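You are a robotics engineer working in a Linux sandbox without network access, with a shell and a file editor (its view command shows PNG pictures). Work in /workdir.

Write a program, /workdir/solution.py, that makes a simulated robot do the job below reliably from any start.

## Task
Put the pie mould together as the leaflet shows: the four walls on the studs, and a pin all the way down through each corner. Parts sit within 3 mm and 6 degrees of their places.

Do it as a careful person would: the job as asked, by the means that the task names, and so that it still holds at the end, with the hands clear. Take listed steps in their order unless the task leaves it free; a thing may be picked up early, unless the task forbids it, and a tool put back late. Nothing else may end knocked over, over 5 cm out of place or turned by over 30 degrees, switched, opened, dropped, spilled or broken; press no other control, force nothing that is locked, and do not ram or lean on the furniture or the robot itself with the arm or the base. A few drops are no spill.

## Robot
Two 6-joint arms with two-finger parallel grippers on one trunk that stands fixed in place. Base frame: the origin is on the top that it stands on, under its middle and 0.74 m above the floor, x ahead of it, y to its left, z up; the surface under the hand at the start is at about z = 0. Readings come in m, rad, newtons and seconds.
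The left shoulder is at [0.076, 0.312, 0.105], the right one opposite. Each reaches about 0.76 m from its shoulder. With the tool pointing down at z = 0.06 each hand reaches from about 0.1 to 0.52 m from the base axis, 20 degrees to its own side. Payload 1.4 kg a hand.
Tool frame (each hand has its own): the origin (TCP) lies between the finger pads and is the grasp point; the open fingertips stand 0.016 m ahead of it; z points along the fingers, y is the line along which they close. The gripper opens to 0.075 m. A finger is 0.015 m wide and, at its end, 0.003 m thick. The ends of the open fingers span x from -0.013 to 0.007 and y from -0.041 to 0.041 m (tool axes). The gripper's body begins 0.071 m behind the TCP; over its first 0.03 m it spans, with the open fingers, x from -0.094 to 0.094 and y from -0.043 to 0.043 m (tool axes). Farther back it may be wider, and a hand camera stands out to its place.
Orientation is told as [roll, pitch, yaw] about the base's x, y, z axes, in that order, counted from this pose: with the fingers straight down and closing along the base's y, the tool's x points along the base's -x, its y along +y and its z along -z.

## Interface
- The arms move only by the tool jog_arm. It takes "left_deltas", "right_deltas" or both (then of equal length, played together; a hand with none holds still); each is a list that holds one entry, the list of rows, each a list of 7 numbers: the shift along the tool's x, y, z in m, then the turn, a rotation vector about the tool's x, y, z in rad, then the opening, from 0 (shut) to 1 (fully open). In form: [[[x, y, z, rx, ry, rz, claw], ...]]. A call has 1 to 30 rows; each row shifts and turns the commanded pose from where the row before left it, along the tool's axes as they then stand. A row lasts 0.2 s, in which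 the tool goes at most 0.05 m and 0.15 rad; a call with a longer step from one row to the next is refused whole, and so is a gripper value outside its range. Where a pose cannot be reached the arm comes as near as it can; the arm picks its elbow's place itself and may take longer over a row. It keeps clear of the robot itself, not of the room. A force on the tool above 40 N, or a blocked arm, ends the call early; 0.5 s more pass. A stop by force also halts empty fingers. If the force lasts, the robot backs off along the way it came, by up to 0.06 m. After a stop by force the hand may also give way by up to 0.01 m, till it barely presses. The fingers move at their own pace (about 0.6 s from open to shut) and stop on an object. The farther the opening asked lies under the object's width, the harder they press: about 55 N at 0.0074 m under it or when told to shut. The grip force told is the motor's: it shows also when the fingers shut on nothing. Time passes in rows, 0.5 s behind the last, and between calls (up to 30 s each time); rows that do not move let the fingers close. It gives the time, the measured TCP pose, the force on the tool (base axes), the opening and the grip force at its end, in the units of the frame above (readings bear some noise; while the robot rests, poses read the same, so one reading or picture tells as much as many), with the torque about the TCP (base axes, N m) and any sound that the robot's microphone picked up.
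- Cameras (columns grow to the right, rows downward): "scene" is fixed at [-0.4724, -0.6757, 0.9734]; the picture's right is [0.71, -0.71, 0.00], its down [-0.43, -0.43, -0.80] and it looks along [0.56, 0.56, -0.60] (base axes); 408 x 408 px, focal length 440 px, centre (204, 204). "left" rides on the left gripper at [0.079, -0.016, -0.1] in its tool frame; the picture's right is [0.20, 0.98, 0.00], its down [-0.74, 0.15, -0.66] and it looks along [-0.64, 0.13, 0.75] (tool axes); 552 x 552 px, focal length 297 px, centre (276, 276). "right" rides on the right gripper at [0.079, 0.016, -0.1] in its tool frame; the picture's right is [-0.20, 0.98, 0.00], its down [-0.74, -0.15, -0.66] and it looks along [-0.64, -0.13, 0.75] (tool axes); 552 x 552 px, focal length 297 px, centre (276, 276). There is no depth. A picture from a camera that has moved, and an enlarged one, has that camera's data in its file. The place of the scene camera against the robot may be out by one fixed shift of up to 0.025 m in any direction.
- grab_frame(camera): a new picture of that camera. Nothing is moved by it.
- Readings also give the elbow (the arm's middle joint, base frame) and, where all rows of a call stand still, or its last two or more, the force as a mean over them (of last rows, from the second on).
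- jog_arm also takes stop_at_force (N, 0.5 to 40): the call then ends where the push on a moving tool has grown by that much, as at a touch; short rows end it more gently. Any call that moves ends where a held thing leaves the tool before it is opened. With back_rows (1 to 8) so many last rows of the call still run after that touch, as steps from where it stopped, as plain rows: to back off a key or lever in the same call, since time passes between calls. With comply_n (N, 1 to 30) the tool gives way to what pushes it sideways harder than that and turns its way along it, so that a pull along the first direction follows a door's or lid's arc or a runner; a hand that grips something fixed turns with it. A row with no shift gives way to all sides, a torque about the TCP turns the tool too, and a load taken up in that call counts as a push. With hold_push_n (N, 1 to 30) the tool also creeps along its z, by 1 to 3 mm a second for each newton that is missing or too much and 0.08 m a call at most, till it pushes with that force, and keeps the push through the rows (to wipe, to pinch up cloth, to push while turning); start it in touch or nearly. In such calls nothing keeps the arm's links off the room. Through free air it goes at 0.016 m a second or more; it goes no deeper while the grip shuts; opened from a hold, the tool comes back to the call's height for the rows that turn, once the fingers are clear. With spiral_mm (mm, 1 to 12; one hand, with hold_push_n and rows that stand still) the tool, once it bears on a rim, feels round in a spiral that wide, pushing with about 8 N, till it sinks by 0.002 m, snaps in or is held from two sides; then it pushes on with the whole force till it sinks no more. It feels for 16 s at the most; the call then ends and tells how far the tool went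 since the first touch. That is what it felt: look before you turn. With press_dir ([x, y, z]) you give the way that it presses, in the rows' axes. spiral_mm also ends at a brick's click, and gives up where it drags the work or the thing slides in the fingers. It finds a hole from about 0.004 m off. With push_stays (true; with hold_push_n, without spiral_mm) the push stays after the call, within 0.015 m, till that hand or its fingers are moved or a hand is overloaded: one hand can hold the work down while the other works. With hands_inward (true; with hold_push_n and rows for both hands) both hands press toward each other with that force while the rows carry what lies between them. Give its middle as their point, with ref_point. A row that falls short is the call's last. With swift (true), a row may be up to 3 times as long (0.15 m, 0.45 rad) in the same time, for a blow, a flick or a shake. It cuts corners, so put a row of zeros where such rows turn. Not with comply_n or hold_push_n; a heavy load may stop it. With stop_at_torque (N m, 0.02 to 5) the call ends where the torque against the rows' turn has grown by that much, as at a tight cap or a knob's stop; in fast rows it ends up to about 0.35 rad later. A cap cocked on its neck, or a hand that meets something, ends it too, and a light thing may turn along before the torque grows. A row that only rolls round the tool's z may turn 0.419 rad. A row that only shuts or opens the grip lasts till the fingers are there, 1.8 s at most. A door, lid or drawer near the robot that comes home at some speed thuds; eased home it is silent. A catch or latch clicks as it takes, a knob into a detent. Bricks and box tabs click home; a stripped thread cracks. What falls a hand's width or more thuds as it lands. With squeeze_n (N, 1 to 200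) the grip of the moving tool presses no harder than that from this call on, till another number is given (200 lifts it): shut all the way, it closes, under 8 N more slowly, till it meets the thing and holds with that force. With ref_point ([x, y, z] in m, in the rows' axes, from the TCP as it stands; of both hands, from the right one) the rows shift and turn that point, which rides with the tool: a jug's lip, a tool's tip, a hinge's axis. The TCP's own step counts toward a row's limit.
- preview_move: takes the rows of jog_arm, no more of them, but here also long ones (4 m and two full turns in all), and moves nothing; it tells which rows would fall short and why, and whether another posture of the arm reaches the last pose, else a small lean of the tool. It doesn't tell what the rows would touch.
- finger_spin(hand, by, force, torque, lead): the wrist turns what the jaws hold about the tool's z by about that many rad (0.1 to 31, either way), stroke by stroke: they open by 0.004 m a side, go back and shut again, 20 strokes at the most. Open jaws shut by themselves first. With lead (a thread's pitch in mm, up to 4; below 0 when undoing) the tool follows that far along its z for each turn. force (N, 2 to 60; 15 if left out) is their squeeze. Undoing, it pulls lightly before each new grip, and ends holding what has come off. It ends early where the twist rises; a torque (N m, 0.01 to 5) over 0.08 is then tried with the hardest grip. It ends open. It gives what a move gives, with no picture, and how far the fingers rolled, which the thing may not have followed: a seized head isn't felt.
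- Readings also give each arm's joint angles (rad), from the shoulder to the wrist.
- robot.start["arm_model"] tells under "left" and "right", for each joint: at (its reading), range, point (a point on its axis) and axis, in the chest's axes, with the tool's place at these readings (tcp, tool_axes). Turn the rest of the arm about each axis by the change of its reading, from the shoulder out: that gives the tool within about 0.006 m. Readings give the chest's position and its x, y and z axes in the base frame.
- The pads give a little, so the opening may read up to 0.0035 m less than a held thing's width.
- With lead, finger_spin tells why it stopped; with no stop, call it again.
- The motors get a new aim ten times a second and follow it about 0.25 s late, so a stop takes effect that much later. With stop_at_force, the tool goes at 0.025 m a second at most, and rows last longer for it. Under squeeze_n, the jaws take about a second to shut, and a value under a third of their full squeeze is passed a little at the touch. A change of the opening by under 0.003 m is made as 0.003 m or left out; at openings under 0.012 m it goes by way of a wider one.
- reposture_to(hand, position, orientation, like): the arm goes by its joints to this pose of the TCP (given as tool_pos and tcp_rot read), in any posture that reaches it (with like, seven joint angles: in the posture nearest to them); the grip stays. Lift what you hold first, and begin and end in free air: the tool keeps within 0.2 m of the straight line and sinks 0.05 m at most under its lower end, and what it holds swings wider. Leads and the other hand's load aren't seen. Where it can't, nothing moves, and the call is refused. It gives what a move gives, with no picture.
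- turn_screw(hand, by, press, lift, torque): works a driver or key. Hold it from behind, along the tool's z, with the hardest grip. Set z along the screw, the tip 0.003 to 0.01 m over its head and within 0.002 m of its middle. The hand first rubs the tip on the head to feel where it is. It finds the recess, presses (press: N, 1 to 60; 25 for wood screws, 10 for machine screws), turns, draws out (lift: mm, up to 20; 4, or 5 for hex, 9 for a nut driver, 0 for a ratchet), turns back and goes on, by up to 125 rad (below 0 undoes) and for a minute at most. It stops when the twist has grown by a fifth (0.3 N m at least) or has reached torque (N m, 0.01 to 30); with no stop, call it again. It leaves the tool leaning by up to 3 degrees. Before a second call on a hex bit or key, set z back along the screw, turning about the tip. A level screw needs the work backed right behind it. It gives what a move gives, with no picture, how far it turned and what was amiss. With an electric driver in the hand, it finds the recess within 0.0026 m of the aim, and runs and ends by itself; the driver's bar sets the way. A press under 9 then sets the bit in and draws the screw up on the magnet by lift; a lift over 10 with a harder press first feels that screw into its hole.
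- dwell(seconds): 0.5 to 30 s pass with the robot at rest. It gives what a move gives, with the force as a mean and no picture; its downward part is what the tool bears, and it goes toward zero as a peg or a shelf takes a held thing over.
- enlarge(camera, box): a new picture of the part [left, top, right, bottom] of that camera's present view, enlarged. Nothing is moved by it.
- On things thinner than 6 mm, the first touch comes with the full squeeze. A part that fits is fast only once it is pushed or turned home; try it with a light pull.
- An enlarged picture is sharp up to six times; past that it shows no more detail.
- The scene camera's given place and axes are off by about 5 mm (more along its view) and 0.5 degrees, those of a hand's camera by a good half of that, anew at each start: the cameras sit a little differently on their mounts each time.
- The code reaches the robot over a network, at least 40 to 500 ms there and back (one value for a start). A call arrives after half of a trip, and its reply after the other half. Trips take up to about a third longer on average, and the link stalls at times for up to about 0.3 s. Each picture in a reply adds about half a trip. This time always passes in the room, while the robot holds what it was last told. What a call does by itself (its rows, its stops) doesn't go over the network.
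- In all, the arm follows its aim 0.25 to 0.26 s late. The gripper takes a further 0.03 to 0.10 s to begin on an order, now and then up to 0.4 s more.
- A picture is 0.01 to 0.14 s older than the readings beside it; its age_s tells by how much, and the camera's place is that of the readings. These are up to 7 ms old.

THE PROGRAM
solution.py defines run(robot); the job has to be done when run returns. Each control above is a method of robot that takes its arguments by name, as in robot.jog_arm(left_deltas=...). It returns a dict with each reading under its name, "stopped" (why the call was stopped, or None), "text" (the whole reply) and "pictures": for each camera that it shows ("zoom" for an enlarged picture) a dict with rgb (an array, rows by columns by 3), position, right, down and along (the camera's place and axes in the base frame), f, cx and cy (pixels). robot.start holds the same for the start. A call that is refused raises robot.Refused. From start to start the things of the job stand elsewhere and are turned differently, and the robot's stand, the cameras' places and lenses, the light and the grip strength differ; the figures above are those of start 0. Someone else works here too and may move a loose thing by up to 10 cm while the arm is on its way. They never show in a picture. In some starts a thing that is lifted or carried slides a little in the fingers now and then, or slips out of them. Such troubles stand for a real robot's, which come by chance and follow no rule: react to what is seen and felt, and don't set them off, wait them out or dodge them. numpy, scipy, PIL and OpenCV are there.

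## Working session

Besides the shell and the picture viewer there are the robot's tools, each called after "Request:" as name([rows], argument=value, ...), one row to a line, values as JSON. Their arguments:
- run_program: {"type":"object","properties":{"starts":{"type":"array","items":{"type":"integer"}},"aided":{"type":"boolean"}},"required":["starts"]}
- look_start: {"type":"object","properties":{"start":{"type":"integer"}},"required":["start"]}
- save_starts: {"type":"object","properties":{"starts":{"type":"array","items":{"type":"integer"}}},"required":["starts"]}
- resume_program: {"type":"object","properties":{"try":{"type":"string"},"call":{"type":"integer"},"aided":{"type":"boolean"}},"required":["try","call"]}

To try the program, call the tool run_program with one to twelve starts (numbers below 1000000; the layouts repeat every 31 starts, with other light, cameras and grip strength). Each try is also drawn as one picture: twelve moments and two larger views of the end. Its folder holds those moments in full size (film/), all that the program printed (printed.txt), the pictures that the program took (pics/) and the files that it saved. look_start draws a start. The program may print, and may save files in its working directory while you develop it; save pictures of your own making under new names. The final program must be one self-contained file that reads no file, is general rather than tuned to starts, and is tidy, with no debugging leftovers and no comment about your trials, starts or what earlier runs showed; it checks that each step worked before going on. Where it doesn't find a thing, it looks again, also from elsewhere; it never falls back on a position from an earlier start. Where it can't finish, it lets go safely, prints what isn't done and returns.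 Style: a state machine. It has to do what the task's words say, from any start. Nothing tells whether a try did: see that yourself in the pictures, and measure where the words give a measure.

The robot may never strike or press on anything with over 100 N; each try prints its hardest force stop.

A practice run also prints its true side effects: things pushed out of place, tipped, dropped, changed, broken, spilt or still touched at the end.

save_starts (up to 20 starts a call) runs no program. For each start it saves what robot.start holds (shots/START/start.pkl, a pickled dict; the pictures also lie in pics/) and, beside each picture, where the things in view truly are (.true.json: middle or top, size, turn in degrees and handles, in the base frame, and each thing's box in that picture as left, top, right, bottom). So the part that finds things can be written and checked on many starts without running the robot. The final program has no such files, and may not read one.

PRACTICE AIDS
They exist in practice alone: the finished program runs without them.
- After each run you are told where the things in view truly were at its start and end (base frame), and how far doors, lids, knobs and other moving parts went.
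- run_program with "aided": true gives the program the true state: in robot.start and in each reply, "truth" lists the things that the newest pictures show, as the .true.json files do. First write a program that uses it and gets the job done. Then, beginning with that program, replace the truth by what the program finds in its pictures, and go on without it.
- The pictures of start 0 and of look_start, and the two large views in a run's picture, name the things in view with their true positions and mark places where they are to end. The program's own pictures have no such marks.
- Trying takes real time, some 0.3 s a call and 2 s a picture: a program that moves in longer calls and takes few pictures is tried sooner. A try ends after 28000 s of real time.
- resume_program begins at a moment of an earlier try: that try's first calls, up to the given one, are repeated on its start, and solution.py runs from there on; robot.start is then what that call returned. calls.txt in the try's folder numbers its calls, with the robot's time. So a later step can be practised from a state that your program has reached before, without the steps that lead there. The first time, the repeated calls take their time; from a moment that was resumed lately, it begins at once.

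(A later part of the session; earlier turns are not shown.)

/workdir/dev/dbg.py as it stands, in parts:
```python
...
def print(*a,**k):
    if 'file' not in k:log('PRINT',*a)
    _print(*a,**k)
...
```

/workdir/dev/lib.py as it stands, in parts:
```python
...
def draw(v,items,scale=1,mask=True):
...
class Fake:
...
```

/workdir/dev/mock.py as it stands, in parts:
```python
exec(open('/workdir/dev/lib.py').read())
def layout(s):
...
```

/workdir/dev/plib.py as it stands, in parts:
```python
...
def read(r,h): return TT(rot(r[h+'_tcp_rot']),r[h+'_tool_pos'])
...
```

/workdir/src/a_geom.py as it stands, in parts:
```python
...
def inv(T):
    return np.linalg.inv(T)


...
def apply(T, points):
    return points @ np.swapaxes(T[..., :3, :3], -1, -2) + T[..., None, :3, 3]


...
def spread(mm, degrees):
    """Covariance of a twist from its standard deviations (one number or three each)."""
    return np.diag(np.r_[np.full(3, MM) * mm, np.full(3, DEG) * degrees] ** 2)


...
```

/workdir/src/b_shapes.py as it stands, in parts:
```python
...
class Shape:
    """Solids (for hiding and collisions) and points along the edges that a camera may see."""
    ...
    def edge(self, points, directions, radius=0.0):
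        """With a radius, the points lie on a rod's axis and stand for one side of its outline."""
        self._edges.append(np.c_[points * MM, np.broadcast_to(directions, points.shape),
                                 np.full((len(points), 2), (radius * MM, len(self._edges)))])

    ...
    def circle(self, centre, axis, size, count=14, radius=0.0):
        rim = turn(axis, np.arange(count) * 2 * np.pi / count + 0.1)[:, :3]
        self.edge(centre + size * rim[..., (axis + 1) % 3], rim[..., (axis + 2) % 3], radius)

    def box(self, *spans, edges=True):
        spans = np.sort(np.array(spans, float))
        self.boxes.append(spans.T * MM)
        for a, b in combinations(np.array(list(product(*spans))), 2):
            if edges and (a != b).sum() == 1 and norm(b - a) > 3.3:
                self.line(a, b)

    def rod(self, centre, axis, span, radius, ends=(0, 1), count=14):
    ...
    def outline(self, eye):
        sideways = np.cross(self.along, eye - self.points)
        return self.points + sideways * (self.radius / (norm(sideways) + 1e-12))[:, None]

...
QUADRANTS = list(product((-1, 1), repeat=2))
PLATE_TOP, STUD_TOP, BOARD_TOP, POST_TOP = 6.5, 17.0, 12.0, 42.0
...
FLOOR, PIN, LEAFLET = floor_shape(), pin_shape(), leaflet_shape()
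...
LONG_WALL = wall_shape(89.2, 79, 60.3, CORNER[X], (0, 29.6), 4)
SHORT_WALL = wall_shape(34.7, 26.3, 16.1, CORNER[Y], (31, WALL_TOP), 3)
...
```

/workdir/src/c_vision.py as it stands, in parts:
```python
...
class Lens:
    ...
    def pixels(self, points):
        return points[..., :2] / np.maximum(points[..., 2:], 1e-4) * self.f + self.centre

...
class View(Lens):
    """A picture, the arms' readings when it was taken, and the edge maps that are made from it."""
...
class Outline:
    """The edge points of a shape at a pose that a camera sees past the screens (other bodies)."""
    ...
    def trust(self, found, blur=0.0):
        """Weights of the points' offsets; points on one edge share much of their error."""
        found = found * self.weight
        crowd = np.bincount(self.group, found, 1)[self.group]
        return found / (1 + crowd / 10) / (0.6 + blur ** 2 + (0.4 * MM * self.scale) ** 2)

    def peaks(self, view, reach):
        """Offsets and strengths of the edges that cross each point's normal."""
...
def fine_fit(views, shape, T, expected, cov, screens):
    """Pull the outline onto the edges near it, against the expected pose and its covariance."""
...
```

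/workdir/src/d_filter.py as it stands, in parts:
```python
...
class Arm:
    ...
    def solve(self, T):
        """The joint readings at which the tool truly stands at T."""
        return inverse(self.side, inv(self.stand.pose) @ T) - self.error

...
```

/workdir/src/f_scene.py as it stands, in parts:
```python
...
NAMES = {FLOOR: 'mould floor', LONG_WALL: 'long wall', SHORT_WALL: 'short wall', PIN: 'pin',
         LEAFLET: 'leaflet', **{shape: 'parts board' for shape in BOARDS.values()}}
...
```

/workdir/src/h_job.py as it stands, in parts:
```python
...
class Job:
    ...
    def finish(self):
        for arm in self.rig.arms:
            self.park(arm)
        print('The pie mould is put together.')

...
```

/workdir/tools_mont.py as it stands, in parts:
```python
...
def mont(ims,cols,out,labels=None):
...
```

```bash
cd /workdir; cut -c1-140 runs/010_start1/log.txt | sed -n '1,75p'; echo ......; grep -n "FETCH pin" -A60 runs/010_start1/log.txt | cut -c1-140 | head -70; tail -1 runs/010_start1/log.txt
```

```text
   0.0 SURVEY
  32.2    found floor0 [0.271 0.034 0.007] yaw -136 tilt -0 None
  32.2    found parts board1 [ 0.341 -0.298  0.021] yaw -17 tilt -0 None
  32.2    found parts board2 [0.336 0.319 0.021] yaw 1 tilt 0 None
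  32.2    found leaflet3 [0.648 0.292 0.129] yaw -5 tilt -0 None
  32.2    found long4 [ 0.454 -0.229  0.045] yaw -5 tilt 0 None
  32.2    found short5 [ 0.462 -0.381  0.045] yaw -145 tilt 0 None
  32.2    found long6 [0.387 0.319 0.045] yaw 91 tilt -0 None
  32.2    found short7 [0.453 0.298 0.044] yaw -120 tilt 1 None
  32.2    found pin8 [ 0.292 -0.319  0.053] yaw 76 tilt 0 None
  32.2    found pin9 [0.297 0.355 0.052] yaw 90 tilt -1 None
  32.2    found pin10 [ 0.239 -0.355  0.053] yaw 74 tilt 1 None
  32.2    found pin11 [0.256 0.404 0.055] yaw 89 tilt -0 None
  32.2 FETCH long4 right slot 1 cost 0.4 grip[-4.1 0.6 52.6 0.0 165.0 0.0] 0.034
  32.2    route r 1 [-0.42 -0.22  2.2   0.69 -0.98 -1.2 ]
  65.9    v14 r x1.5 long4 q0.68 n167 d[-1.7 1.8 -0.3 0.7 0.1 0.4] 
  65.9    route r 2 [0.17 0.3  1.51 1.04 0.01 0.26]
  70.6    v15 r x1.0 long4 q0.69 n192 d[0.4 -0.2 0.9 -1.4 -0.4 -0.0] 
  72.7    glide r miss [-1.9 -0.2  0. ] 0.3deg F [-2. -0. -0.]
  74.0    glide r miss [0.1 0.1 0.6] 0.3deg F [3. 1. 2.]
  76.3    glide r miss [-0.9  0.2  0.6] 0.2deg F [-2.  0. -1.]
  77.6    grip r 0 -> 0.0028 55.9
  79.9    glide r miss [-1.9 -0.2 -6.7] 1.2deg F [ 3. -0. -0.]
  79.9    v16 r x1.0 long4 q0.71 n153 d[0.8 1.0 -0.6 -0.3 0.2 -0.2] hold[-0.7 1.0 0.7 0.3 0.1 0.0]
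  79.9 FIT long4 right slot 1 cost 0.4 grip[-4.1 0.6 52.6 0.0 165.0 0.0] 0.034
  79.9    route r 1 [1.12 0.41 1.37 1.08 0.04 0.35]
  84.4    v17 r x1.0 floor0 q0.85 n154 d[1.4 -1.5 1.1 -0.1 0.1 -0.0] 
  84.4    v17 r x1.0 long4 q0.73 n151 d[0.1 0.2 0.0 0.3 -0.0 -0.1] hold[-0.8 0.9 0.8 0.1 0.1 0.1]
  86.9    glide r miss [-2.3 -3.2 -6.8] 1.3deg F [ 0. -1. -3.]
  86.9    route l 1 [-0.41 -0.73  2.09  1.37  0.42  1.54]
  94.6    glide r miss [-1.3 -2.1 -4.9] 0.8deg F [ 1.  1. -2.]
  95.9    glide r miss [-1.5 -2.1 -4.8] 0.7deg F [ 1.  2. -0.]
  97.2    glide r miss [-1.6 -2.5 -3.4] 1.1deg F [-2. -5. -4.]
  98.7    glide r miss [ 0.2 -1.9 -2.6] 0.6deg F [2. 7. 0.]
  98.7    v18 l x2.8 floor0 q0.50 n147 d[3.8 -0.8 -1.5 -0.6 -0.0 0.0] 
  98.7    v18 l x2.8 long4 q0.61 n309 d[1.6 2.5 -0.2 0.6 0.3 0.0] hold[-1.1 1.0 1.4 0.0 0.3 0.1]
  98.7    v19 r x1.0 floor0 q0.82 n152 d[-1.1 -1.0 -0.1 -0.3 0.1 -0.1] 
  98.7    v19 r x1.0 long4 q0.75 n154 d[-0.1 0.0 -0.0 0.0 -0.1 0.1] hold[-1.3 0.9 1.9 -0.1 0.1 0.2]
 102.6    glide r miss [-0.8 -0.8  3.5] 0.2deg F [0. 1. 2.]
 102.6    v20 l x2.8 floor0 q0.54 n174 d[0.3 0.4 -0.6 -0.3 0.3 0.2] 
 102.6    v20 l x2.8 long4 q0.62 n301 d[0.9 -0.2 1.1 0.4 -0.5 -0.0] hold[-1.3 0.9 1.9 -0.2 0.1 0.2]
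 102.6    v21 r x1.0 floor0 q0.78 n162 d[-0.9 -0.6 0.7 -0.2 0.1 -0.1] 
 102.6    v21 r x1.0 long4 q0.75 n145 d[0.1 0.0 0.3 -0.1 -0.2 0.1] hold[-1.4 0.9 1.8 -0.2 0.1 0.2]
 102.6    slot long4 1 -0.8 -0.9 0.9 0.2 -0.0 -0.0
 105.6    grip r 0.02 -> 0.0198 0.1
 107.9    glide r miss [1.1 1.4 2.7] 0.8deg F [-1. -0.  1.]
 107.9 CHECK
 107.9    v22 l x1.9 floor0 q0.54 n255 d[0.7 0.7 -0.5 -0.3 0.0 0.2] 
 107.9    v22 l x1.9 long4 q0.63 n323 d[0.1 0.8 0.7 0.9 -0.2 0.2] 
 107.9    slot long4 1 0.0 0.6 0.5 1.0 -0.1 0.1
 107.9    slot long4 1 0.0 0.6 0.5 1.0 -0.1 0.1
 107.9 FETCH long6 left slot 0 cost 0.9 grip[0.0 0.6 52.3 180.0 0.0 0.0] 0.034
 107.9    route r 1 [-0.8  -0.5   1.85  1.45 -0.   -0.  ]
 113.6    route l 1 [-0.02 -0.01  1.85  1.01 -0.13  0.06]
 118.5    v23 l x1.0 long6 q0.69 n326 d[0.8 1.2 1.2 0.2 0.1 0.3] 
 118.5    route l 1 [-0.07  0.28  1.55  1.39 -0.03  1.5 ]
 122.5    v24 l x1.0 long6 q0.67 n224 d[-1.0 1.1 -0.3 -0.3 0.5 -0.4] 
 124.7    glide l miss [-1.   1.5 -1.3] 0.4deg F [ 3. -0.  1.]
 126.0    glide l miss [ 0.3  0.6 -0. ] 0.1deg F [2. 0. 3.]
 128.3    glide l miss [ 0.1  0.6 -0.1] 0.1deg F [ 1.  0. -0.]
 129.5    grip l 0 -> 0.0028 56.6
 131.8    glide l miss [-1.6 -1.3 -5.1] 1.0deg F [-0.  0. -4.]
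 131.8    v25 l x1.0 long6 q0.73 n155 d[-0.3 1.0 -0.8 -0.5 -0.0 -0.4] hold[-0.3 -1.2 0.8 -0.5 -0.0 0.5]
 131.8 FIT long6 left slot 0 cost 0.9 grip[0.0 0.6 52.3 180.0 0.0 0.0] 0.034
 131.8    route l 3 [-0.75  0.43  1.38  1.41 -0.02 -1.51]
 141.8    v26 l x1.0 floor0 q0.87 n109 d[-0.1 0.9 2.5 0.2 -0.8 0.5] 
 141.8    v26 l x1.0 long6 q0.73 n154 d[-0.1 0.2 0.2 0.1 -0.0 0.1] hold[-0.3 -1.2 0.7 -0.4 -0.0 0.4]
 144.3    glide l miss [-0.2  3.1 -3.2] 1.0deg F [ 2. -4. -1.]
 144.3    route r 1 [ 0.16 -0.26  2.09  1.03 -0.97 -1.39]
 151.6    glide l miss [-0.2  2.3 -2.4] 0.8deg F [ 0.  0. -2.]
 152.9    glide l miss [ 0.3  0.9 -2.2] 0.4deg F [ 3. -4. -1.]
 154.1    glide l miss [-1.1  1.1 -2.7] 0.6deg F [-3.  3. -4.]
 155.4    glide l miss [-1.   0.3 -2. ] 0.5deg F [-2.  1. -2.]
 155.4    v27 r x2.6 floor0 q0.52 n138 d[0.6 -1.8 0.4 0.5 0.4 0.1] 
 155.4    v27 r x2.6 long6 q0.65 n278 d[0.1 1.5 0.1 0.4 0.1 0.0] hold[-0.1 -1.1 1.0 -0.3 -0.2 0.4]
......
315: 385.5 FETCH pin10 right slot 3 cost 1.5 grip[4.6 0.0 7.6 178.5 0.0 -23.5] 0.026
316- 385.5    route l 1 [ 0.8  -0.5   1.85  1.45  0.    0.  ]
317- 390.0    route r 1 [ 0.43 -0.12  2.08  1.35  0.7   0.83]
318- 395.5    v74 r x2.0 pin10 q0.61 n71 d[-8.8 -6.7 -1.5 -2.1 4.2 -2.3] 
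319- 395.5    route r 2 [-0.33 -0.37  2.07  1.38 -0.2  -1.58]
320- 401.2    v75 r x1.0 pin10 q0.57 n50 d[8.6 6.1 5.6 0.8 -1.8 2.7] 
321- 403.3    glide r miss [-1.1  0.3  0.5] 0.2deg F [-1.  0.  0.]
322- 405.6    glide r miss [-1.1 -0.3 -0.1] 0.1deg F [-1. -0. -1.]
323- 406.9    grip r 0 -> 0.0034 55.8
324- 409.1    glide r miss [-1.1  0.2 -0.4] 0.2deg F [-2.  0. -1.]
325- 409.1    v76 r x1.0 pin10 q0.81 n28 d[0.6 -0.1 2.5 0.6 0.4 0.1] hold[-1.4 -0.1 -1.7 -0.4 -0.2 0.1]
326- 409.1 FIT pin10 right slot 3 cost 1.3 grip[-4.6 0.0 7.6 0.0 165.0 0.0] 0.026
327- 409.1    route r 2 [ 0.97 -0.02  1.63  1.25  0.01  0.21]
328- 414.6    v77 r x1.0 floor0 q0.79 n201 d[-0.7 -0.3 -0.0 0.0 0.2 0.1] 
329- 414.6    v77 r x1.0 long6 q0.58 n171 d[0.2 -0.3 0.2 0.2 0.5 -0.1] 
330- 414.6    v77 r x1.0 short7 q0.70 n239 d[0.2 0.6 0.3 -0.0 0.2 -0.1] 
331- 414.6    v77 r x1.0 pin10 q0.64 n28 d[-0.6 0.1 0.4 0.2 0.8 0.0] hold[-1.3 -0.1 -2.0 -0.5 0.2 0.1]
332- 417.0    glide r miss [-1.  -0.1 -0. ] 0.4deg F [ 0.  1. -0.]
333- 417.0    route l 1 [-0.38 -0.45  2.36  0.63  0.84 -0.75]
334- 423.4    glide r miss [-1.4 -0.2 -0.7] 0.3deg F [-0.  1.  0.]
335- 424.8    glide r miss [ 0.4 -0.1  0.1] 0.3deg F [0. 2. 2.]
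336- 424.8    v78 l x4.0 floor0 q0.00 n0 UNSEEN d[0.0 0.0 0.0 0.0 0.0 0.0] 
337- 424.8    v78 l x4.0 long6 q0.92 n23 d[1.6 -0.3 0.4 0.0 -0.2 -0.2] 
338- 424.8    v78 l x4.0 short7 q0.72 n79 d[0.1 -0.8 -0.6 0.4 0.3 -0.5] 
339- 424.8    v78 l x4.0 pin10 q0.51 n41 d[-0.7 0.3 0.1 -0.3 -1.8 0.1] hold[-0.5 0.1 -2.2 -0.2 -1.5 -0.1]
340- 424.8    v79 r x2.9 floor0 q0.78 n104 d[-0.3 0.9 0.3 0.2 0.1 -0.1] 
341- 424.8    v79 r x2.9 long6 q0.57 n101 d[0.1 0.0 -0.1 -0.3 0.2 -0.2] 
342- 424.8    v79 r x2.9 short7 q0.68 n124 d[0.0 -0.0 -0.1 -0.3 0.1 0.1] 
343- 424.8    v79 r x2.9 pin10 q0.44 n29 d[-0.1 0.1 0.0 -0.1 0.0 0.0] hold[-0.4 0.1 -2.4 -0.2 -1.7 -0.1]
344- 427.6    glide r miss [0.6 0.9 0.7] 0.6deg F [-0. -1. -1.]
345- 428.9    glide r miss [0.1 0.4 0. ] 0.2deg F [1. 2. 2.]
346- 430.2    glide r miss [ 0.4 -0.1 -0. ] 0.1deg F [-0.  0.  0.]
347- 430.2    v80 l x4.0 floor0 q0.00 n0 UNSEEN d[0.0 0.0 -0.0 -0.0 0.0 -0.0] 
348- 430.2    v80 l x4.0 long6 q0.86 n27 d[0.4 0.2 0.0 0.1 -0.0 0.0] 
349- 430.2    v80 l x4.0 short7 q0.73 n82 d[-0.0 -0.3 -0.1 0.3 0.2 -0.3] 
350- 430.2    v80 l x4.0 pin10 q0.52 n43 d[0.2 0.0 0.2 0.0 -0.1 0.0] hold[-0.4 0.1 -2.4 -0.2 -1.7 -0.1]
351- 430.2    v81 r x2.9 floor0 q0.75 n108 d[-0.4 0.4 0.3 0.2 -0.0 -0.0] 
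352- 430.2    v81 r x2.9 long6 q0.58 n97 d[0.1 -0.0 -0.1 -0.3 0.1 -0.1] 
353- 430.2    v81 r x2.9 short7 q0.63 n133 d[-0.1 -0.2 0.2 -0.0 -0.0 -0.3] 
354- 430.2    v81 r x2.9 pin10 q0.55 n70 d[1.4 10.1 0.0 -0.1 -0.7 0.5] hold[-1.7 10.1 -2.1 -0.2 -2.5 -0.6]
355- 433.6    glide r miss [-0.2 -1.   0.1] 0.3deg F [-1. -0. -1.]
356- 434.8    glide r miss [ 0.1 -0.5  0.1] 0.1deg F [-1. -1. -0.]
357- 436.1    glide r miss [-0.4 -0.4  0.4] 0.1deg F [-0. -0. -1.]
358- 437.4    glide r miss [-0.3 -0.4  0.3] 0.1deg F [-1.  0. -0.]
359- 437.4    v82 l x4.0 floor0 q0.00 n0 UNSEEN d[-0.0 -0.0 0.0 0.0 -0.0 0.0] 
360- 437.4    v82 l x4.0 long6 q0.79 n27 d[0.3 0.1 -0.0 0.1 -0.0 0.1] 
361- 437.4    v82 l x4.0 short7 q0.73 n82 d[0.1 -0.2 -0.1 0.3 0.1 -0.2] 
362- 437.4    v82 l x4.0 pin10 q0.64 n43 d[1.1 -1.3 4.3 0.3 0.4 0.3] hold[-3.7 8.6 -6.0 -0.5 -2.1 -0.8]
363- 437.4    v83 r x2.9 floor0 q0.76 n136 d[-0.0 -0.3 0.2 0.1 -0.1 0.1] 
364- 437.4    v83 r x2.9 long6 q0.68 n141 d[0.2 -0.5 -0.2 -0.6 0.1 0.0] 
365- 437.4    v83 r x2.9 short7 q0.63 n137 d[-0.1 -0.3 0.1 0.1 -0.0 -0.4] 
366- 437.4    v83 r x2.9 pin10 q0.49 n64 d[1.9 7.5 3.7 0.5 -0.2 1.1] hold[-6.3 16.0 -9.1 -1.3 -2.4 -1.7]
367- 441.1    glide r miss [-1.5  0.9 -0.3] 0.4deg F [ 1. -1. -1.]
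368- 442.4    glide r miss [-0.7  0.7 -0.3] 0.1deg F [-0.  0.  1.]
369- 443.6    glide r miss [-0.5  0.3 -0.4] 0.2deg F [ 0.  1. -0.]
370- 444.9    glide r miss [0.  0.1 0.1] 0.1deg F [1. 1. 0.]
371- 444.9    v84 l x4.0 floor0 q0.00 n0 UNSEEN d[-0.0 -0.0 -0.0 -0.0 0.0 0.0] 
372- 444.9    v84 l x4.0 long6 q0.83 n27 d[0.2 0.2 0.0 0.1 -0.0 0.1] 
373- 444.9    v84 l x4.0 short7 q0.74 n82 d[0.1 -0.2 -0.1 0.2 0.1 -0.2] 
374- 444.9    v84 l x4.0 pin10 q0.70 n43 d[-0.2 -0.1 0.3 0.0 0.1 0.1] hold[-6.3 16.0 -9.2 -1.3 -2.4 -1.7]
375- 444.9    v85 r x2.8 floor0 q0.71 n145 d[0.1 0.4 -0.1 0.2 -0.1 0.1] 
 556.8 cpu 162.184946986
```

```bash
cd /workdir; cat >> dev/lib.py <<'E'
SH=list(NAMES)
def getview(d,cam=None):
    a=Fake(None,None);a.camera=Fake(None,np.eye(4) if cam is None else cam)
    v=View(dict(rgb=cv2.imdecode(d['png'],1),f=d['f'],cx=d['c'][0],cy=d['c'][1]),a,d['state']);v.free=cv2.imdecode(d['free'],0);return v
def scr(o):return [Fake(SH[k],T) for k,T in o['screens']]
def loadrun(r):return pickle.load(open(f'/workdir/runs/{r}/dump.pkl','rb'))
def overlay(d,scale=1,which='pose',lines=True):
    v=getview(d);im=draw(v,[],scale)
    for o in d['obs'] if lines else []:
        v.pose=o['cam'];L=Outline(v,SH[o['shape']],o[which],scr(o));col=[(255,255,0),(0,255,0),(0,255,255),(0,0,255),(0,255,0),(0,255,0),(0,255,0)][o['shape']]
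        for a in (L.pixels+.5)*scale-.5:cv2.circle(im,tuple((a*16).astype(int).tolist()),10,col,-1,cv2.LINE_AA,4)
    return im
E
cat > dev/ov.py <<'E'
exec(open('/workdir/dev/lib.py').read())
# ov.py cols run:view[r|p] ...
ims=[];lab=[];D={}
for a in sys.argv[2:]:
    r,vs=a.split(':');D=loadrun(r.replace('.','_start'))
    for x in vs.split(','):ims.append(overlay(D[int(x.rstrip('rp'))],1,'prior' if 'p' in x else 'pose','r' not in x));lab.append(r+':'+x)
mont(ims,int(sys.argv[1]),'/workdir/tmp/a.png',lab)
E
python dev/ov.py 3 010.1:18,19,74,75,78,81
```

```text
(no output)
```

View /workdir/tmp/a.png

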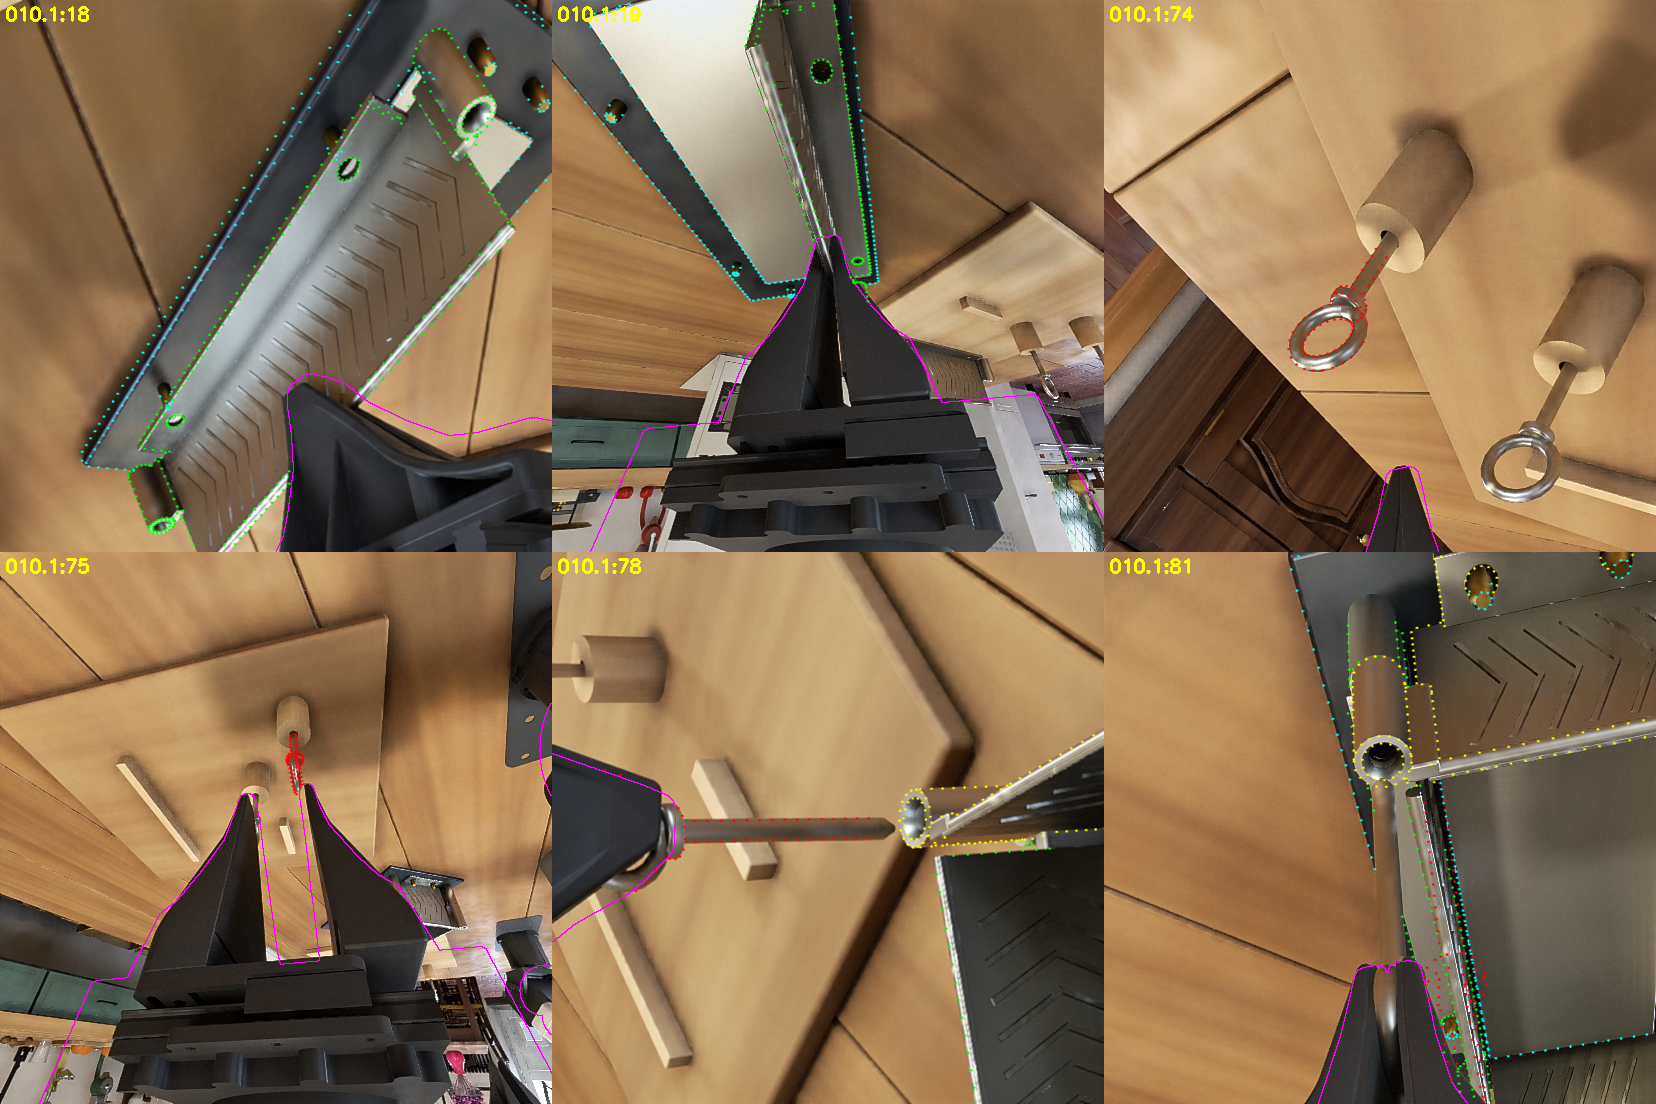

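```bash
cd /workdir; cat > dev/t11.py <<'E'
exec(open('/workdir/dev/lib.py').read())
ims=[]
for r in('010_start1','010_start7','010_start8','010_start16'):
    D=loadrun(r);k=0
    for i,d in enumerate(D):
        for o in d['obs']:
            if SH[o['shape']] is PIN and not o['held'] and d['f']>450 and k<2 and o['n']>55:
                v=getview(d,o['cam']);p=v.pixels(apply(inv(o['cam'])@o['pose'],np.array([[0,0,-.008]])))[0].astype(int);x,y=np.clip(p-70,0,552-140);ims.append(cv2.resize(v.rgb[y:y+140,x:x+140,::-1],None,fx=3,fy=3,interpolation=cv2.INTER_CUBIC));k+=1
D=loadrun('010_start1')
for i,x,y in((18,60,350),(78,260,200),(78,60,200),(81,200,130)):ims.append(cv2.resize(getview(D[i]).rgb[y:y+140,x:x+140,::-1],None,fx=3,fy=3,interpolation=cv2.INTER_CUBIC))
mont(ims,4,'tmp/a.png')
E
python dev/t11.py
```

```text
(no output)
```

View /workdir/tmp/a.png

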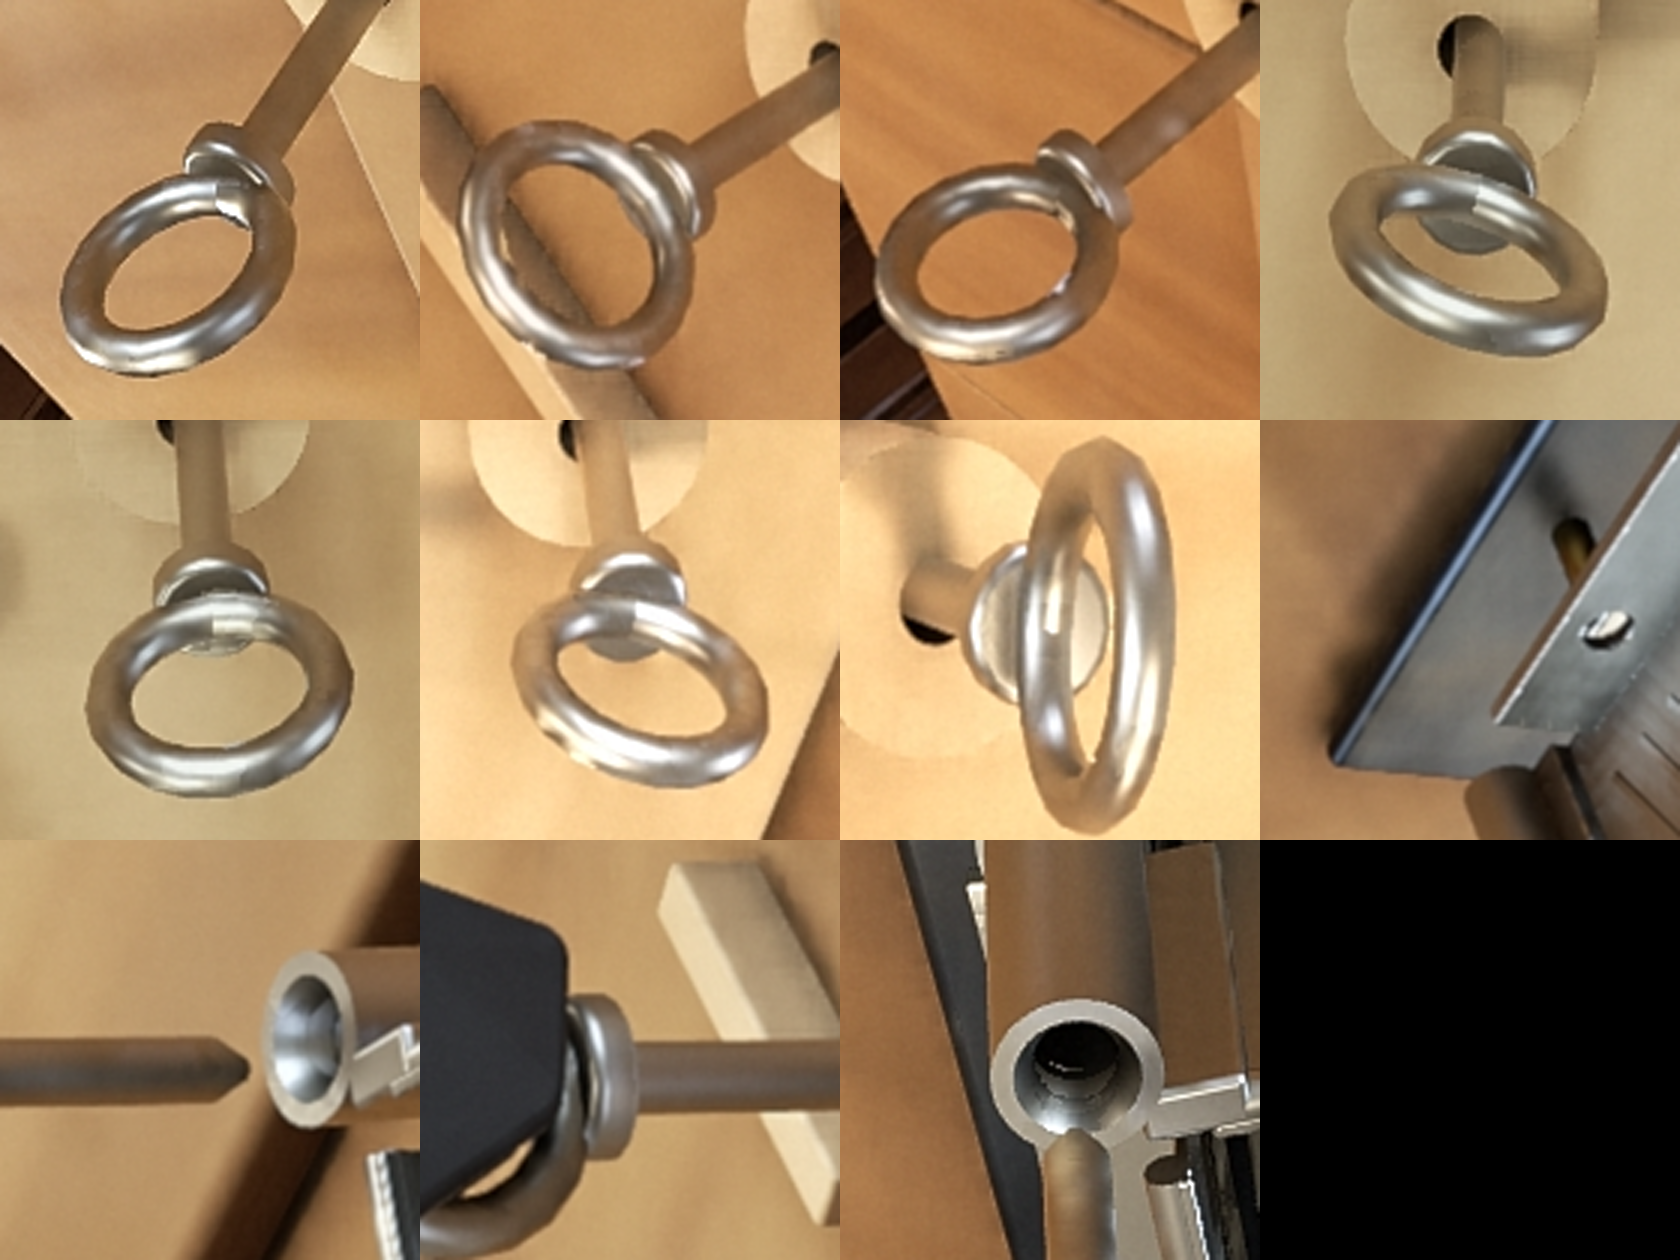

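```bash
cd /workdir; cat > dev/b2.py <<'E'
exec(open('/workdir/dev/lib.py').read())
import random
def bundle(fn,p,free,obs,its=6,prior=1.0):
    p=dict(p);pose_cov=spread(2,1.5)
    for it in range(its):
        sh=fn(p);Hs=np.eye(len(free))/prior**2;bs=np.zeros(len(free));qs=[];dS=[]
        for k in free:
            s2=fn(dict(p,**{k:p[k]+1e-3}));dS.append(s2 if len(s2.points)==len(sh.points) else sh)
        for o in obs:
            v,T,sc,P=o;f=fine_fit([v],sh,T,P,pose_cov,sc);o[1]=T=f.pose;qs.append(f.quality);L=Outline(v,sh,T,sc)
            if len(L.weight)<8:continue
            blur=max(2.0-0.3*it,0.9)*max(1,0.3e-3*np.median(L.scale));off,st,cl=L.peaks(v,int(3*blur+1));m=st*np.exp(-.5*(off/blur)**2);t=m.sum(1)+1e-9;w=L.trust(cl*t/(t+.15));y=(m*off).sum(1)/t
            C=inv(v.pose)@T;eye=inv(C)[:3,3];u=v.pixels(apply(C,sh.outline(eye)));k=cdist(L.pixels,u).argmin(1)
            B=np.array([((v.pixels(apply(C,s2.outline(eye)[k]))-L.pixels)*L.normals).sum(1)/1e-3 for s2 in dS]).T;A=L.pull
            AA=(A.T*w)@A+np.linalg.inv(pose_cov);AB=(A.T*w)@B;G=np.linalg.solve(AA,AB);Hs+=(B.T*w)@B-AB.T@G;bs+=(B.T*w)@y-G.T@((A.T*w)@y)
        d=np.linalg.solve(Hs,bs)
        for k,x in zip(free,d):p[k]+=x*1.3
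        if it in(0,its-1):print('q %.3f'%np.mean(qs),{k:round(float(p[k]),2) for k in free},flush=True)
    return p
def gather(shape,n,minn,minq=.45,minf=0,runs=('010_start1','010_start7','010_start8','010_start16')):
    c=[(d,o) for r in runs for d in loadrun(r)[14:] for o in d['obs'] if SH[o['shape']] is shape and o['n']>minn and o['q']>minq and d['f']>minf]
    random.seed(0);random.shuffle(c);return [[getview(d,o['cam']),o['pose'],scr(o),o['pose']] for d,o in c[:n]]
def floor(p):
    s=Shape(5);s.box((-p['a'],p['a']),(-p['b'],p['b']),(p['z0'],PLATE_TOP));s.box((-p['c'],p['c']),(-p['d'],p['d']),(PLATE_TOP,p['h']))
    for (i,j),(x,y) in product(QUADRANTS,((p['x1'],p['y1']),(p['x2'],p['y2']))):
        s.rod((i*x,j*y,0),Z,(PLATE_TOP,p['t']-2.5),p['r'],ends=());s.circle((i*x,j*y,p['t']),Z,p['r2'],8)
    return s.finish()
def wall(p,step):
    s=Shape(step);s.box((-p['L'],p['L']),(p['y0'],p['y1']),(0,p['zr']));s.box((-p['F'],p['F']),(0,p['W']),(0,p['ft']));s.rod((0,p['yr'],p['zr']),X,(1-p['L'],p['L']-1),p['rr'],ends=())
    for i in(-1,1):
        for z in(0,p['ft']):s.circle((i*p['hx'],p['hy'],z),Z,p['hr'])
        s.rod((i*p['kx'],p['ky'],0),Z,(p['k0'],p['k1']),p['kr'],count=18);s.circle((i*p['kx'],p['ky'],p['k1']),Z,p['mr']);s.box((i*(p['kx']-p['b0']),i*(p['kx']-4)),(p['by0'],p['by1']),(p['k0'],p['k1']))
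    return s.finish()
def pin(p):
    s=Shape(3);s.rod((0,0,0),Z,(p['tip']+p['cone'],p['c0']),p['r'],ends=());s.rod((0,0,0),Z,(p['c0'],p['c1']),p['cr'])
    for k in(-1,1):
        s.circle((0,0,0),Y,p['R'],24,k*p['rr'])
        s.edge(np.array([(0,0,p['tip']+p['cone']*.4),(0,0,p['tip']+p['cone']*.7)]),(0,0,1),k*p['tr'])
    for i in(-1,1):
        s.box((i*8.5,i*11.5),(-1.5,1.5),(-4,4),edges=False);s.box((-4,4),(-1.5,1.5),(i*8.5,i*11.5),edges=False)
    return s.finish()
w=sys.argv[1]
if 'f' in w:
    P=dict(a=117,b=59.8,z0=0,c=89.8,d=33.9,h=9.5,x1=60.3,y1=46.5,x2=102.2,y2=16.1,t=17,r=2.7,r2=2);bundle(floor,P,[k for k in P if k!='x2'],gather(FLOOR,70,110),7)
W=dict(y0=-1,y1=1,zr=60.7,W=17.6,ft=3,yr=.8,rr=1.65,hy=9.7,hr=3.85,ky=6.1,kr=6,mr=4.3,b0=11.6,by0=-1,by1=3.4)
if 'l' in w:P=dict(W,L=89.2,F=79,hx=60.3,kx=98.5,k0=0,k1=29.6);bundle(lambda p:wall(p,4),P,[k for k in P if k not in('kx','k0','ky')],gather(LONG_WALL,70,150),7)
if 's' in w:P=dict(W,L=34.7,F=26.3,hx=16.1,kx=43,k0=31,k1=62.3);bundle(lambda p:wall(p,3),P,[k for k in P if k not in('kx','ky')],gather(SHORT_WALL,70,130),7)
if 'p' in w:P=dict(tip=-67,cone=3,c0=-15,c1=-12,r=2,cr=5,R=10,rr=2,tr=1.3);bundle(pin,P,['c0','c1','r','cr','R','rr'],[o for o in gather(PIN,70,50,.5,450)],7)
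E
python dev/b2.py fp > tmp/o1 2>&1 & python dev/b2.py ls; wait; cat tmp/o1
```

```text
q 0.653 {'y0': -1.19, 'y1': 0.52, 'zr': 60.57, 'W': 17.45, 'ft': 3.01, 'yr': 0.53, 'rr': 1.54, 'hy': 9.37, 'hr': 3.7, 'kr': 6.07, 'mr': 4.07, 'b0': 11.67, 'by0': -0.78, 'by1': 3.5, 'L': 89.28, 'F': 79.71, 'hx': 60.1, 'k1': 29.75}
q 0.721 {'y0': -1.2, 'y1': 0.18, 'zr': 60.73, 'W': 17.26, 'ft': 2.74, 'yr': 0.33, 'rr': 1.62, 'hy': 9.25, 'hr': 3.76, 'kr': 6.07, 'mr': 4.29, 'b0': 11.75, 'by0': -0.09, 'by1': 3.52, 'L': 89.28, 'F': 81.39, 'hx': 60.02, 'k1': 29.9}
q 0.661 {'y0': -1.0, 'y1': 0.36, 'zr': 60.63, 'W': 17.24, 'ft': 2.91, 'yr': 0.54, 'rr': 1.48, 'hy': 9.28, 'hr': 3.77, 'kr': 6.06, 'mr': 4.18, 'b0': 11.39, 'by0': -0.74, 'by1': 3.39, 'L': 34.63, 'F': 26.28, 'hx': 16.02, 'k0': 31.09, 'k1': 62.28}
q 0.706 {'y0': -0.91, 'y1': 0.14, 'zr': 60.73, 'W': 16.99, 'ft': 2.65, 'yr': 0.55, 'rr': 1.45, 'hy': 9.09, 'hr': 3.87, 'kr': 6.03, 'mr': 4.33, 'b0': 11.25, 'by0': -0.23, 'by1': 3.28, 'L': 34.38, 'F': 26.37, 'hx': 15.99, 'k0': 30.93, 'k1': 61.96}
q 0.744 {'a': 116.7, 'b': 59.54, 'z0': 0.07, 'c': 89.74, 'd': 34.0, 'h': 9.55, 'x1': 60.34, 'y1': 46.41, 'y2': 16.15, 't': 16.92, 'r': 2.79, 'r2': 2.09}
q 0.742 {'a': 116.62, 'b': 59.52, 'z0': 0.09, 'c': 89.58, 'd': 33.84, 'h': 9.62, 'x1': 60.33, 'y1': 46.37, 'y2': 16.11, 't': 17.06, 'r': 2.93, 'r2': 1.98}
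q 0.560 {'c0': -14.78, 'c1': -11.73, 'r': 1.93, 'cr': 5.03, 'R': 9.88, 'rr': 1.93}
q 0.581 {'c0': -14.04, 'c1': -11.29, 'r': 1.88, 'cr': 5.18, 'R': 9.85, 'rr': 1.97}
```

```bash
cd /workdir; grep -h "slot pin" runs/010_*/log.txt; grep -A32 "FIT pin" runs/010_start7/log.txt | grep -v "floor0\|long[0-9]" | cut -c1-130 | tail -60
```

```text
 469.0    slot pin7 3 0.6 1.4 -0.0 -0.0 0.0 -180.0
 474.7    slot pin7 3 -0.1 1.5 -2.4 -2.5 0.2 177.5
 474.7    slot pin7 3 -0.1 1.5 -2.4 -2.5 0.2 177.5
 502.4    slot pin9 2 1.4 -1.6 0.0 0.2 0.4 -179.4
 509.9    slot pin9 2 0.6 -1.8 -1.9 0.8 1.6 -178.5
 509.9    slot pin9 2 0.6 -1.8 -1.9 0.8 1.6 -178.5
 583.3    slot pin8 3 1.1 0.8 1.1 1.7 -0.2 -179.7
 590.5    slot pin8 3 -0.1 -0.1 -0.8 0.2 1.3 -178.0
 590.5    slot pin8 3 -0.1 -0.1 -0.8 0.2 1.3 -178.0
 688.8    slot pin10 None 3.5 -11.0 8.0 -1.7 1.1 -179.4
 468.8    slot pin11 0 -0.2 -0.8 -0.2 -0.0 -0.2 -0.0
 475.5    slot pin11 0 0.2 -1.4 -2.1 0.7 0.3 -1.6
 475.5    slot pin11 0 0.2 -1.4 -2.1 0.7 0.3 -1.6
 564.6    slot pin10 None -3.8 -1.0 -1.2 0.5 0.4 -0.3
 629.2    slot pin10 3 1.2 0.1 -0.2 2.2 -0.2 -30.1
 803.3    slot pin9 None -31.6 3.9 55.2 -15.9 -6.3 -177.2
 488.5    v78 l x3.8 short4 q0.69 n163 d[0.3 0.2 0.3 0.3 0.3 -0.1] 
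 488.5    v78 l x3.8 pin9 q0.48 n43 d[-0.8 0.4 0.2 -0.2 -0.9 0.1] hold[-0.1 0.3 -2.2 -0.5 0.1 -0.1]
 488.5    v79 r x2.8 short4 q0.61 n179 d[0.1 0.6 0.4 0.2 -0.1 0.3] 
 488.5    v79 r x2.8 pin9 q0.51 n35 d[-0.1 0.2 -0.0 -0.1 0.1 0.0] hold[-0.1 0.4 -2.2 -0.4 0.1 -0.1]
 493.1    glide r miss [ 0.2 -0.   2. ] 0.4deg F [-1. -2. -2.]
 494.6    glide r miss [0.4 0.3 0.2] 0.2deg F [ 0.  0. -0.]
 494.6    v80 l x3.8 short4 q0.67 n164 d[0.2 0.2 0.7 0.2 -0.2 0.0] 
 494.6    v80 l x3.8 pin9 q0.44 n46 d[0.1 0.3 -0.3 -0.0 -0.0 -0.0] hold[-0.3 0.4 -1.6 -0.3 0.1 0.0]
 494.6    v81 r x2.8 short4 q0.61 n172 d[0.0 0.2 -0.1 -0.3 -0.0 -0.1] 
 494.6    v81 r x2.8 pin9 q0.48 n35 d[0.0 0.1 0.1 0.1 -0.0 0.0] hold[-0.4 0.5 -1.5 -0.3 0.1 -0.0]
 502.4    glide r miss [-0.1  0.8  3.9] 0.3deg F [-1. -3.  1.]
 502.4    v82 l x4.0 short4 q0.52 n59 d[-0.6 0.5 -1.1 -0.7 0.5 0.3] 
--
 536.1 FIT pin8 right slot 3 cost 1.2 grip[-4.6 0.0 7.6 0.0 165.0 0.0] 0.026
 536.1    route r 1 [0.94 0.14 1.46 1.24 0.06 0.19]
 541.0    v88 r x1.0 short4 q0.60 n238 d[-0.4 0.7 1.1 -0.3 -0.2 -0.1] 
 541.0    v88 r x1.0 pin8 q0.44 n32 d[-0.3 -0.2 0.5 0.5 -0.2 0.0] hold[-0.8 0.0 -1.1 -0.7 -0.2 0.1]
 544.8    glide r miss [ 0.3  0.6 -0.2] 0.2deg F [3. 4. 3.]
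 544.8    route l 1 [-0.2  -0.07  2.21  0.61  1.2  -0.13]
 552.1    glide r miss [ 0.4 -0.1 -1.7] 0.2deg F [ 0. -0. -1.]
 553.8    glide r miss [0.5 1.  0.2] 0.3deg F [2. 1. 2.]
 555.4    glide r miss [-0.3 -0.8 -0.2] 0.2deg F [-0. -2. -2.]
 557.1    glide r miss [ 0.3  0.1 -0. ] 0.1deg F [2. 3. 3.]
 557.1    v89 l x3.8 short4 q0.72 n78 d[-0.1 0.9 1.1 0.2 0.3 -0.2] 
 557.1    v89 l x3.8 pin8 q0.56 n52 d[0.1 0.1 -1.0 -0.1 0.2 -0.3] hold[-1.2 0.0 -0.5 -0.7 -0.1 0.2]
 557.1    v90 r x2.9 short4 q0.57 n131 d[-0.5 0.1 0.2 -0.4 -1.1 -0.4] 
 557.1    v90 r x2.9 pin8 q0.47 n35 d[-0.1 0.1 -0.0 -0.1 0.1 0.0] hold[-1.1 0.1 -0.5 -0.6 -0.0 0.2]
 561.8    glide r miss [-0.5  0.2 -0.1] 0.1deg F [ 0.  1. -0.]
 563.4    glide r miss [-0.4  0.6 -0.1] 0.1deg F [-0.  1.  0.]
 565.1    glide r miss [-0.3 -0.  -0.3] 0.2deg F [-0. -0. -2.]
 565.1    v91 l x3.8 short4 q0.72 n76 d[0.1 -0.9 -0.4 -0.1 0.2 -0.1] 
 565.1    v91 l x3.8 pin8 q0.54 n53 d[-0.1 0.0 0.1 0.0 0.1 0.1] hold[-0.9 0.1 -0.8 -0.6 0.0 0.1]
 565.1    v92 r x2.9 short4 q0.58 n138 d[-0.5 -0.0 0.2 -0.2 -0.2 -0.4] 
 565.1    v92 r x2.9 pin8 q0.54 n34 d[-0.1 -0.0 -0.0 -0.2 0.1 0.0] hold[-0.9 0.1 -1.0 -0.5 -0.1 0.1]
 569.6    glide r miss [-0.5  0.9 -0.3] 0.3deg F [2. 1. 0.]
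 571.3    glide r miss [-0.4 -0.2  0.6] 0.1deg F [ 0. -1. -2.]
--
 626.1 FIT pin10 left slot 0 cost 1.5 grip[0.2 0.0 8.9 178.5 0.0 23.5] 0.026
 626.1    route r 1 [-0.8  -0.5   1.85  1.45 -0.   -0.  ]
 633.7    route l 2 [-0.73  0.11  1.56  1.4  -0.25  1.72]
 639.2    v104 l x1.0 short6 q0.70 n206 d[1.0 -0.7 -0.5 -2.1 -0.4 -0.3] 
 639.2    v104 l x1.0 pin10 q0.38 n17 UNSEEN d[2.5 2.2 -1.8 -0.5 -1.7 0.4] hold[0.1 0.0 -0.6 -0.7 -1.0 0.0]
 642.8    glide l miss [-0.8  1.1  2. ] 0.2deg F [ 2. -3.  2.]
 642.8    route r 1 [ 0.44  0.9   1.17  1.13 -1.42  1.63]
 650.4    glide l miss [-0.4  0.7  1.9] 0.2deg F [-5.  2. -3.]
 652.2    glide l miss [0.5 0.1 2.2] 0.3deg F [ 2. -3.  1.]
 653.9    glide l miss [ 0.  -0.2 -0.3] 0.1deg F [-0.  0.  0.]
 653.9    v105 r x4.0 short6 q0.54 n92 d[-1.1 -2.4 -0.2 -1.4 -6.5 -1.5] 
 653.9    v105 r x4.0 pin10 q0.60 n37 d[0.4 0.2 3.3 -1.2 -0.3 0.6] hold[1.1 -0.6 -3.0 -1.7 -0.8 -0.8]
 653.9    v106 l x3.4 short6 q0.77 n139 d[0.2 0.3 -0.7 -1.4 0.3 -0.2] 
 653.9    v106 l x3.4 pin10 q0.37 n44 UNSEEN d[-0.2 11.6 -3.8 0.5 -0.1 -1.5] hold[1.3 -0.6 -3.1 -1.7 -0.7 -0.8]
 658.8    glide l miss [-0.3 -0.2  0.9] 0.3deg F [-1.  1. -0.]
 660.4    glide l miss [ 0.4 -1.2  0. ] 0.2deg F [-1.  1. -1.]
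 662.0    glide l miss [ 0.2 -0.9 -0.5] 0.2deg F [-1.  0. -2.]
 663.7    glide l miss [-0.3 -0.2 -1. ] 0.4deg F [0. 0. 1.]
 663.7    v107 r x4.0 short6 q0.52 n92 d[-0.8 -2.5 -1.0 -0.9 -6.4 -1.4] 
 663.7    v107 r x4.0 pin10 q0.58 n42 d[-0.2 -0.7 0.4 -2.0 0.2 1.1] hold[1.5 -0.4 -3.5 -2.7 -0.8 -1.6]
 663.7    v108 l x3.4 short6 q0.77 n135 d[0.2 0.3 -0.6 -1.6 0.1 -0.2] 
 663.7    v108 l x3.4 pin10 q0.46 n41 d[-0.5 10.2 -3.4 1.0 -0.1 -1.3] hold[-0.0 -10.1 0.3 -2.1 -0.6 -0.0]
 668.9    glide l miss [ 0.7 -0.2  0.2] 0.3deg F [-1.  1. -1.]
```

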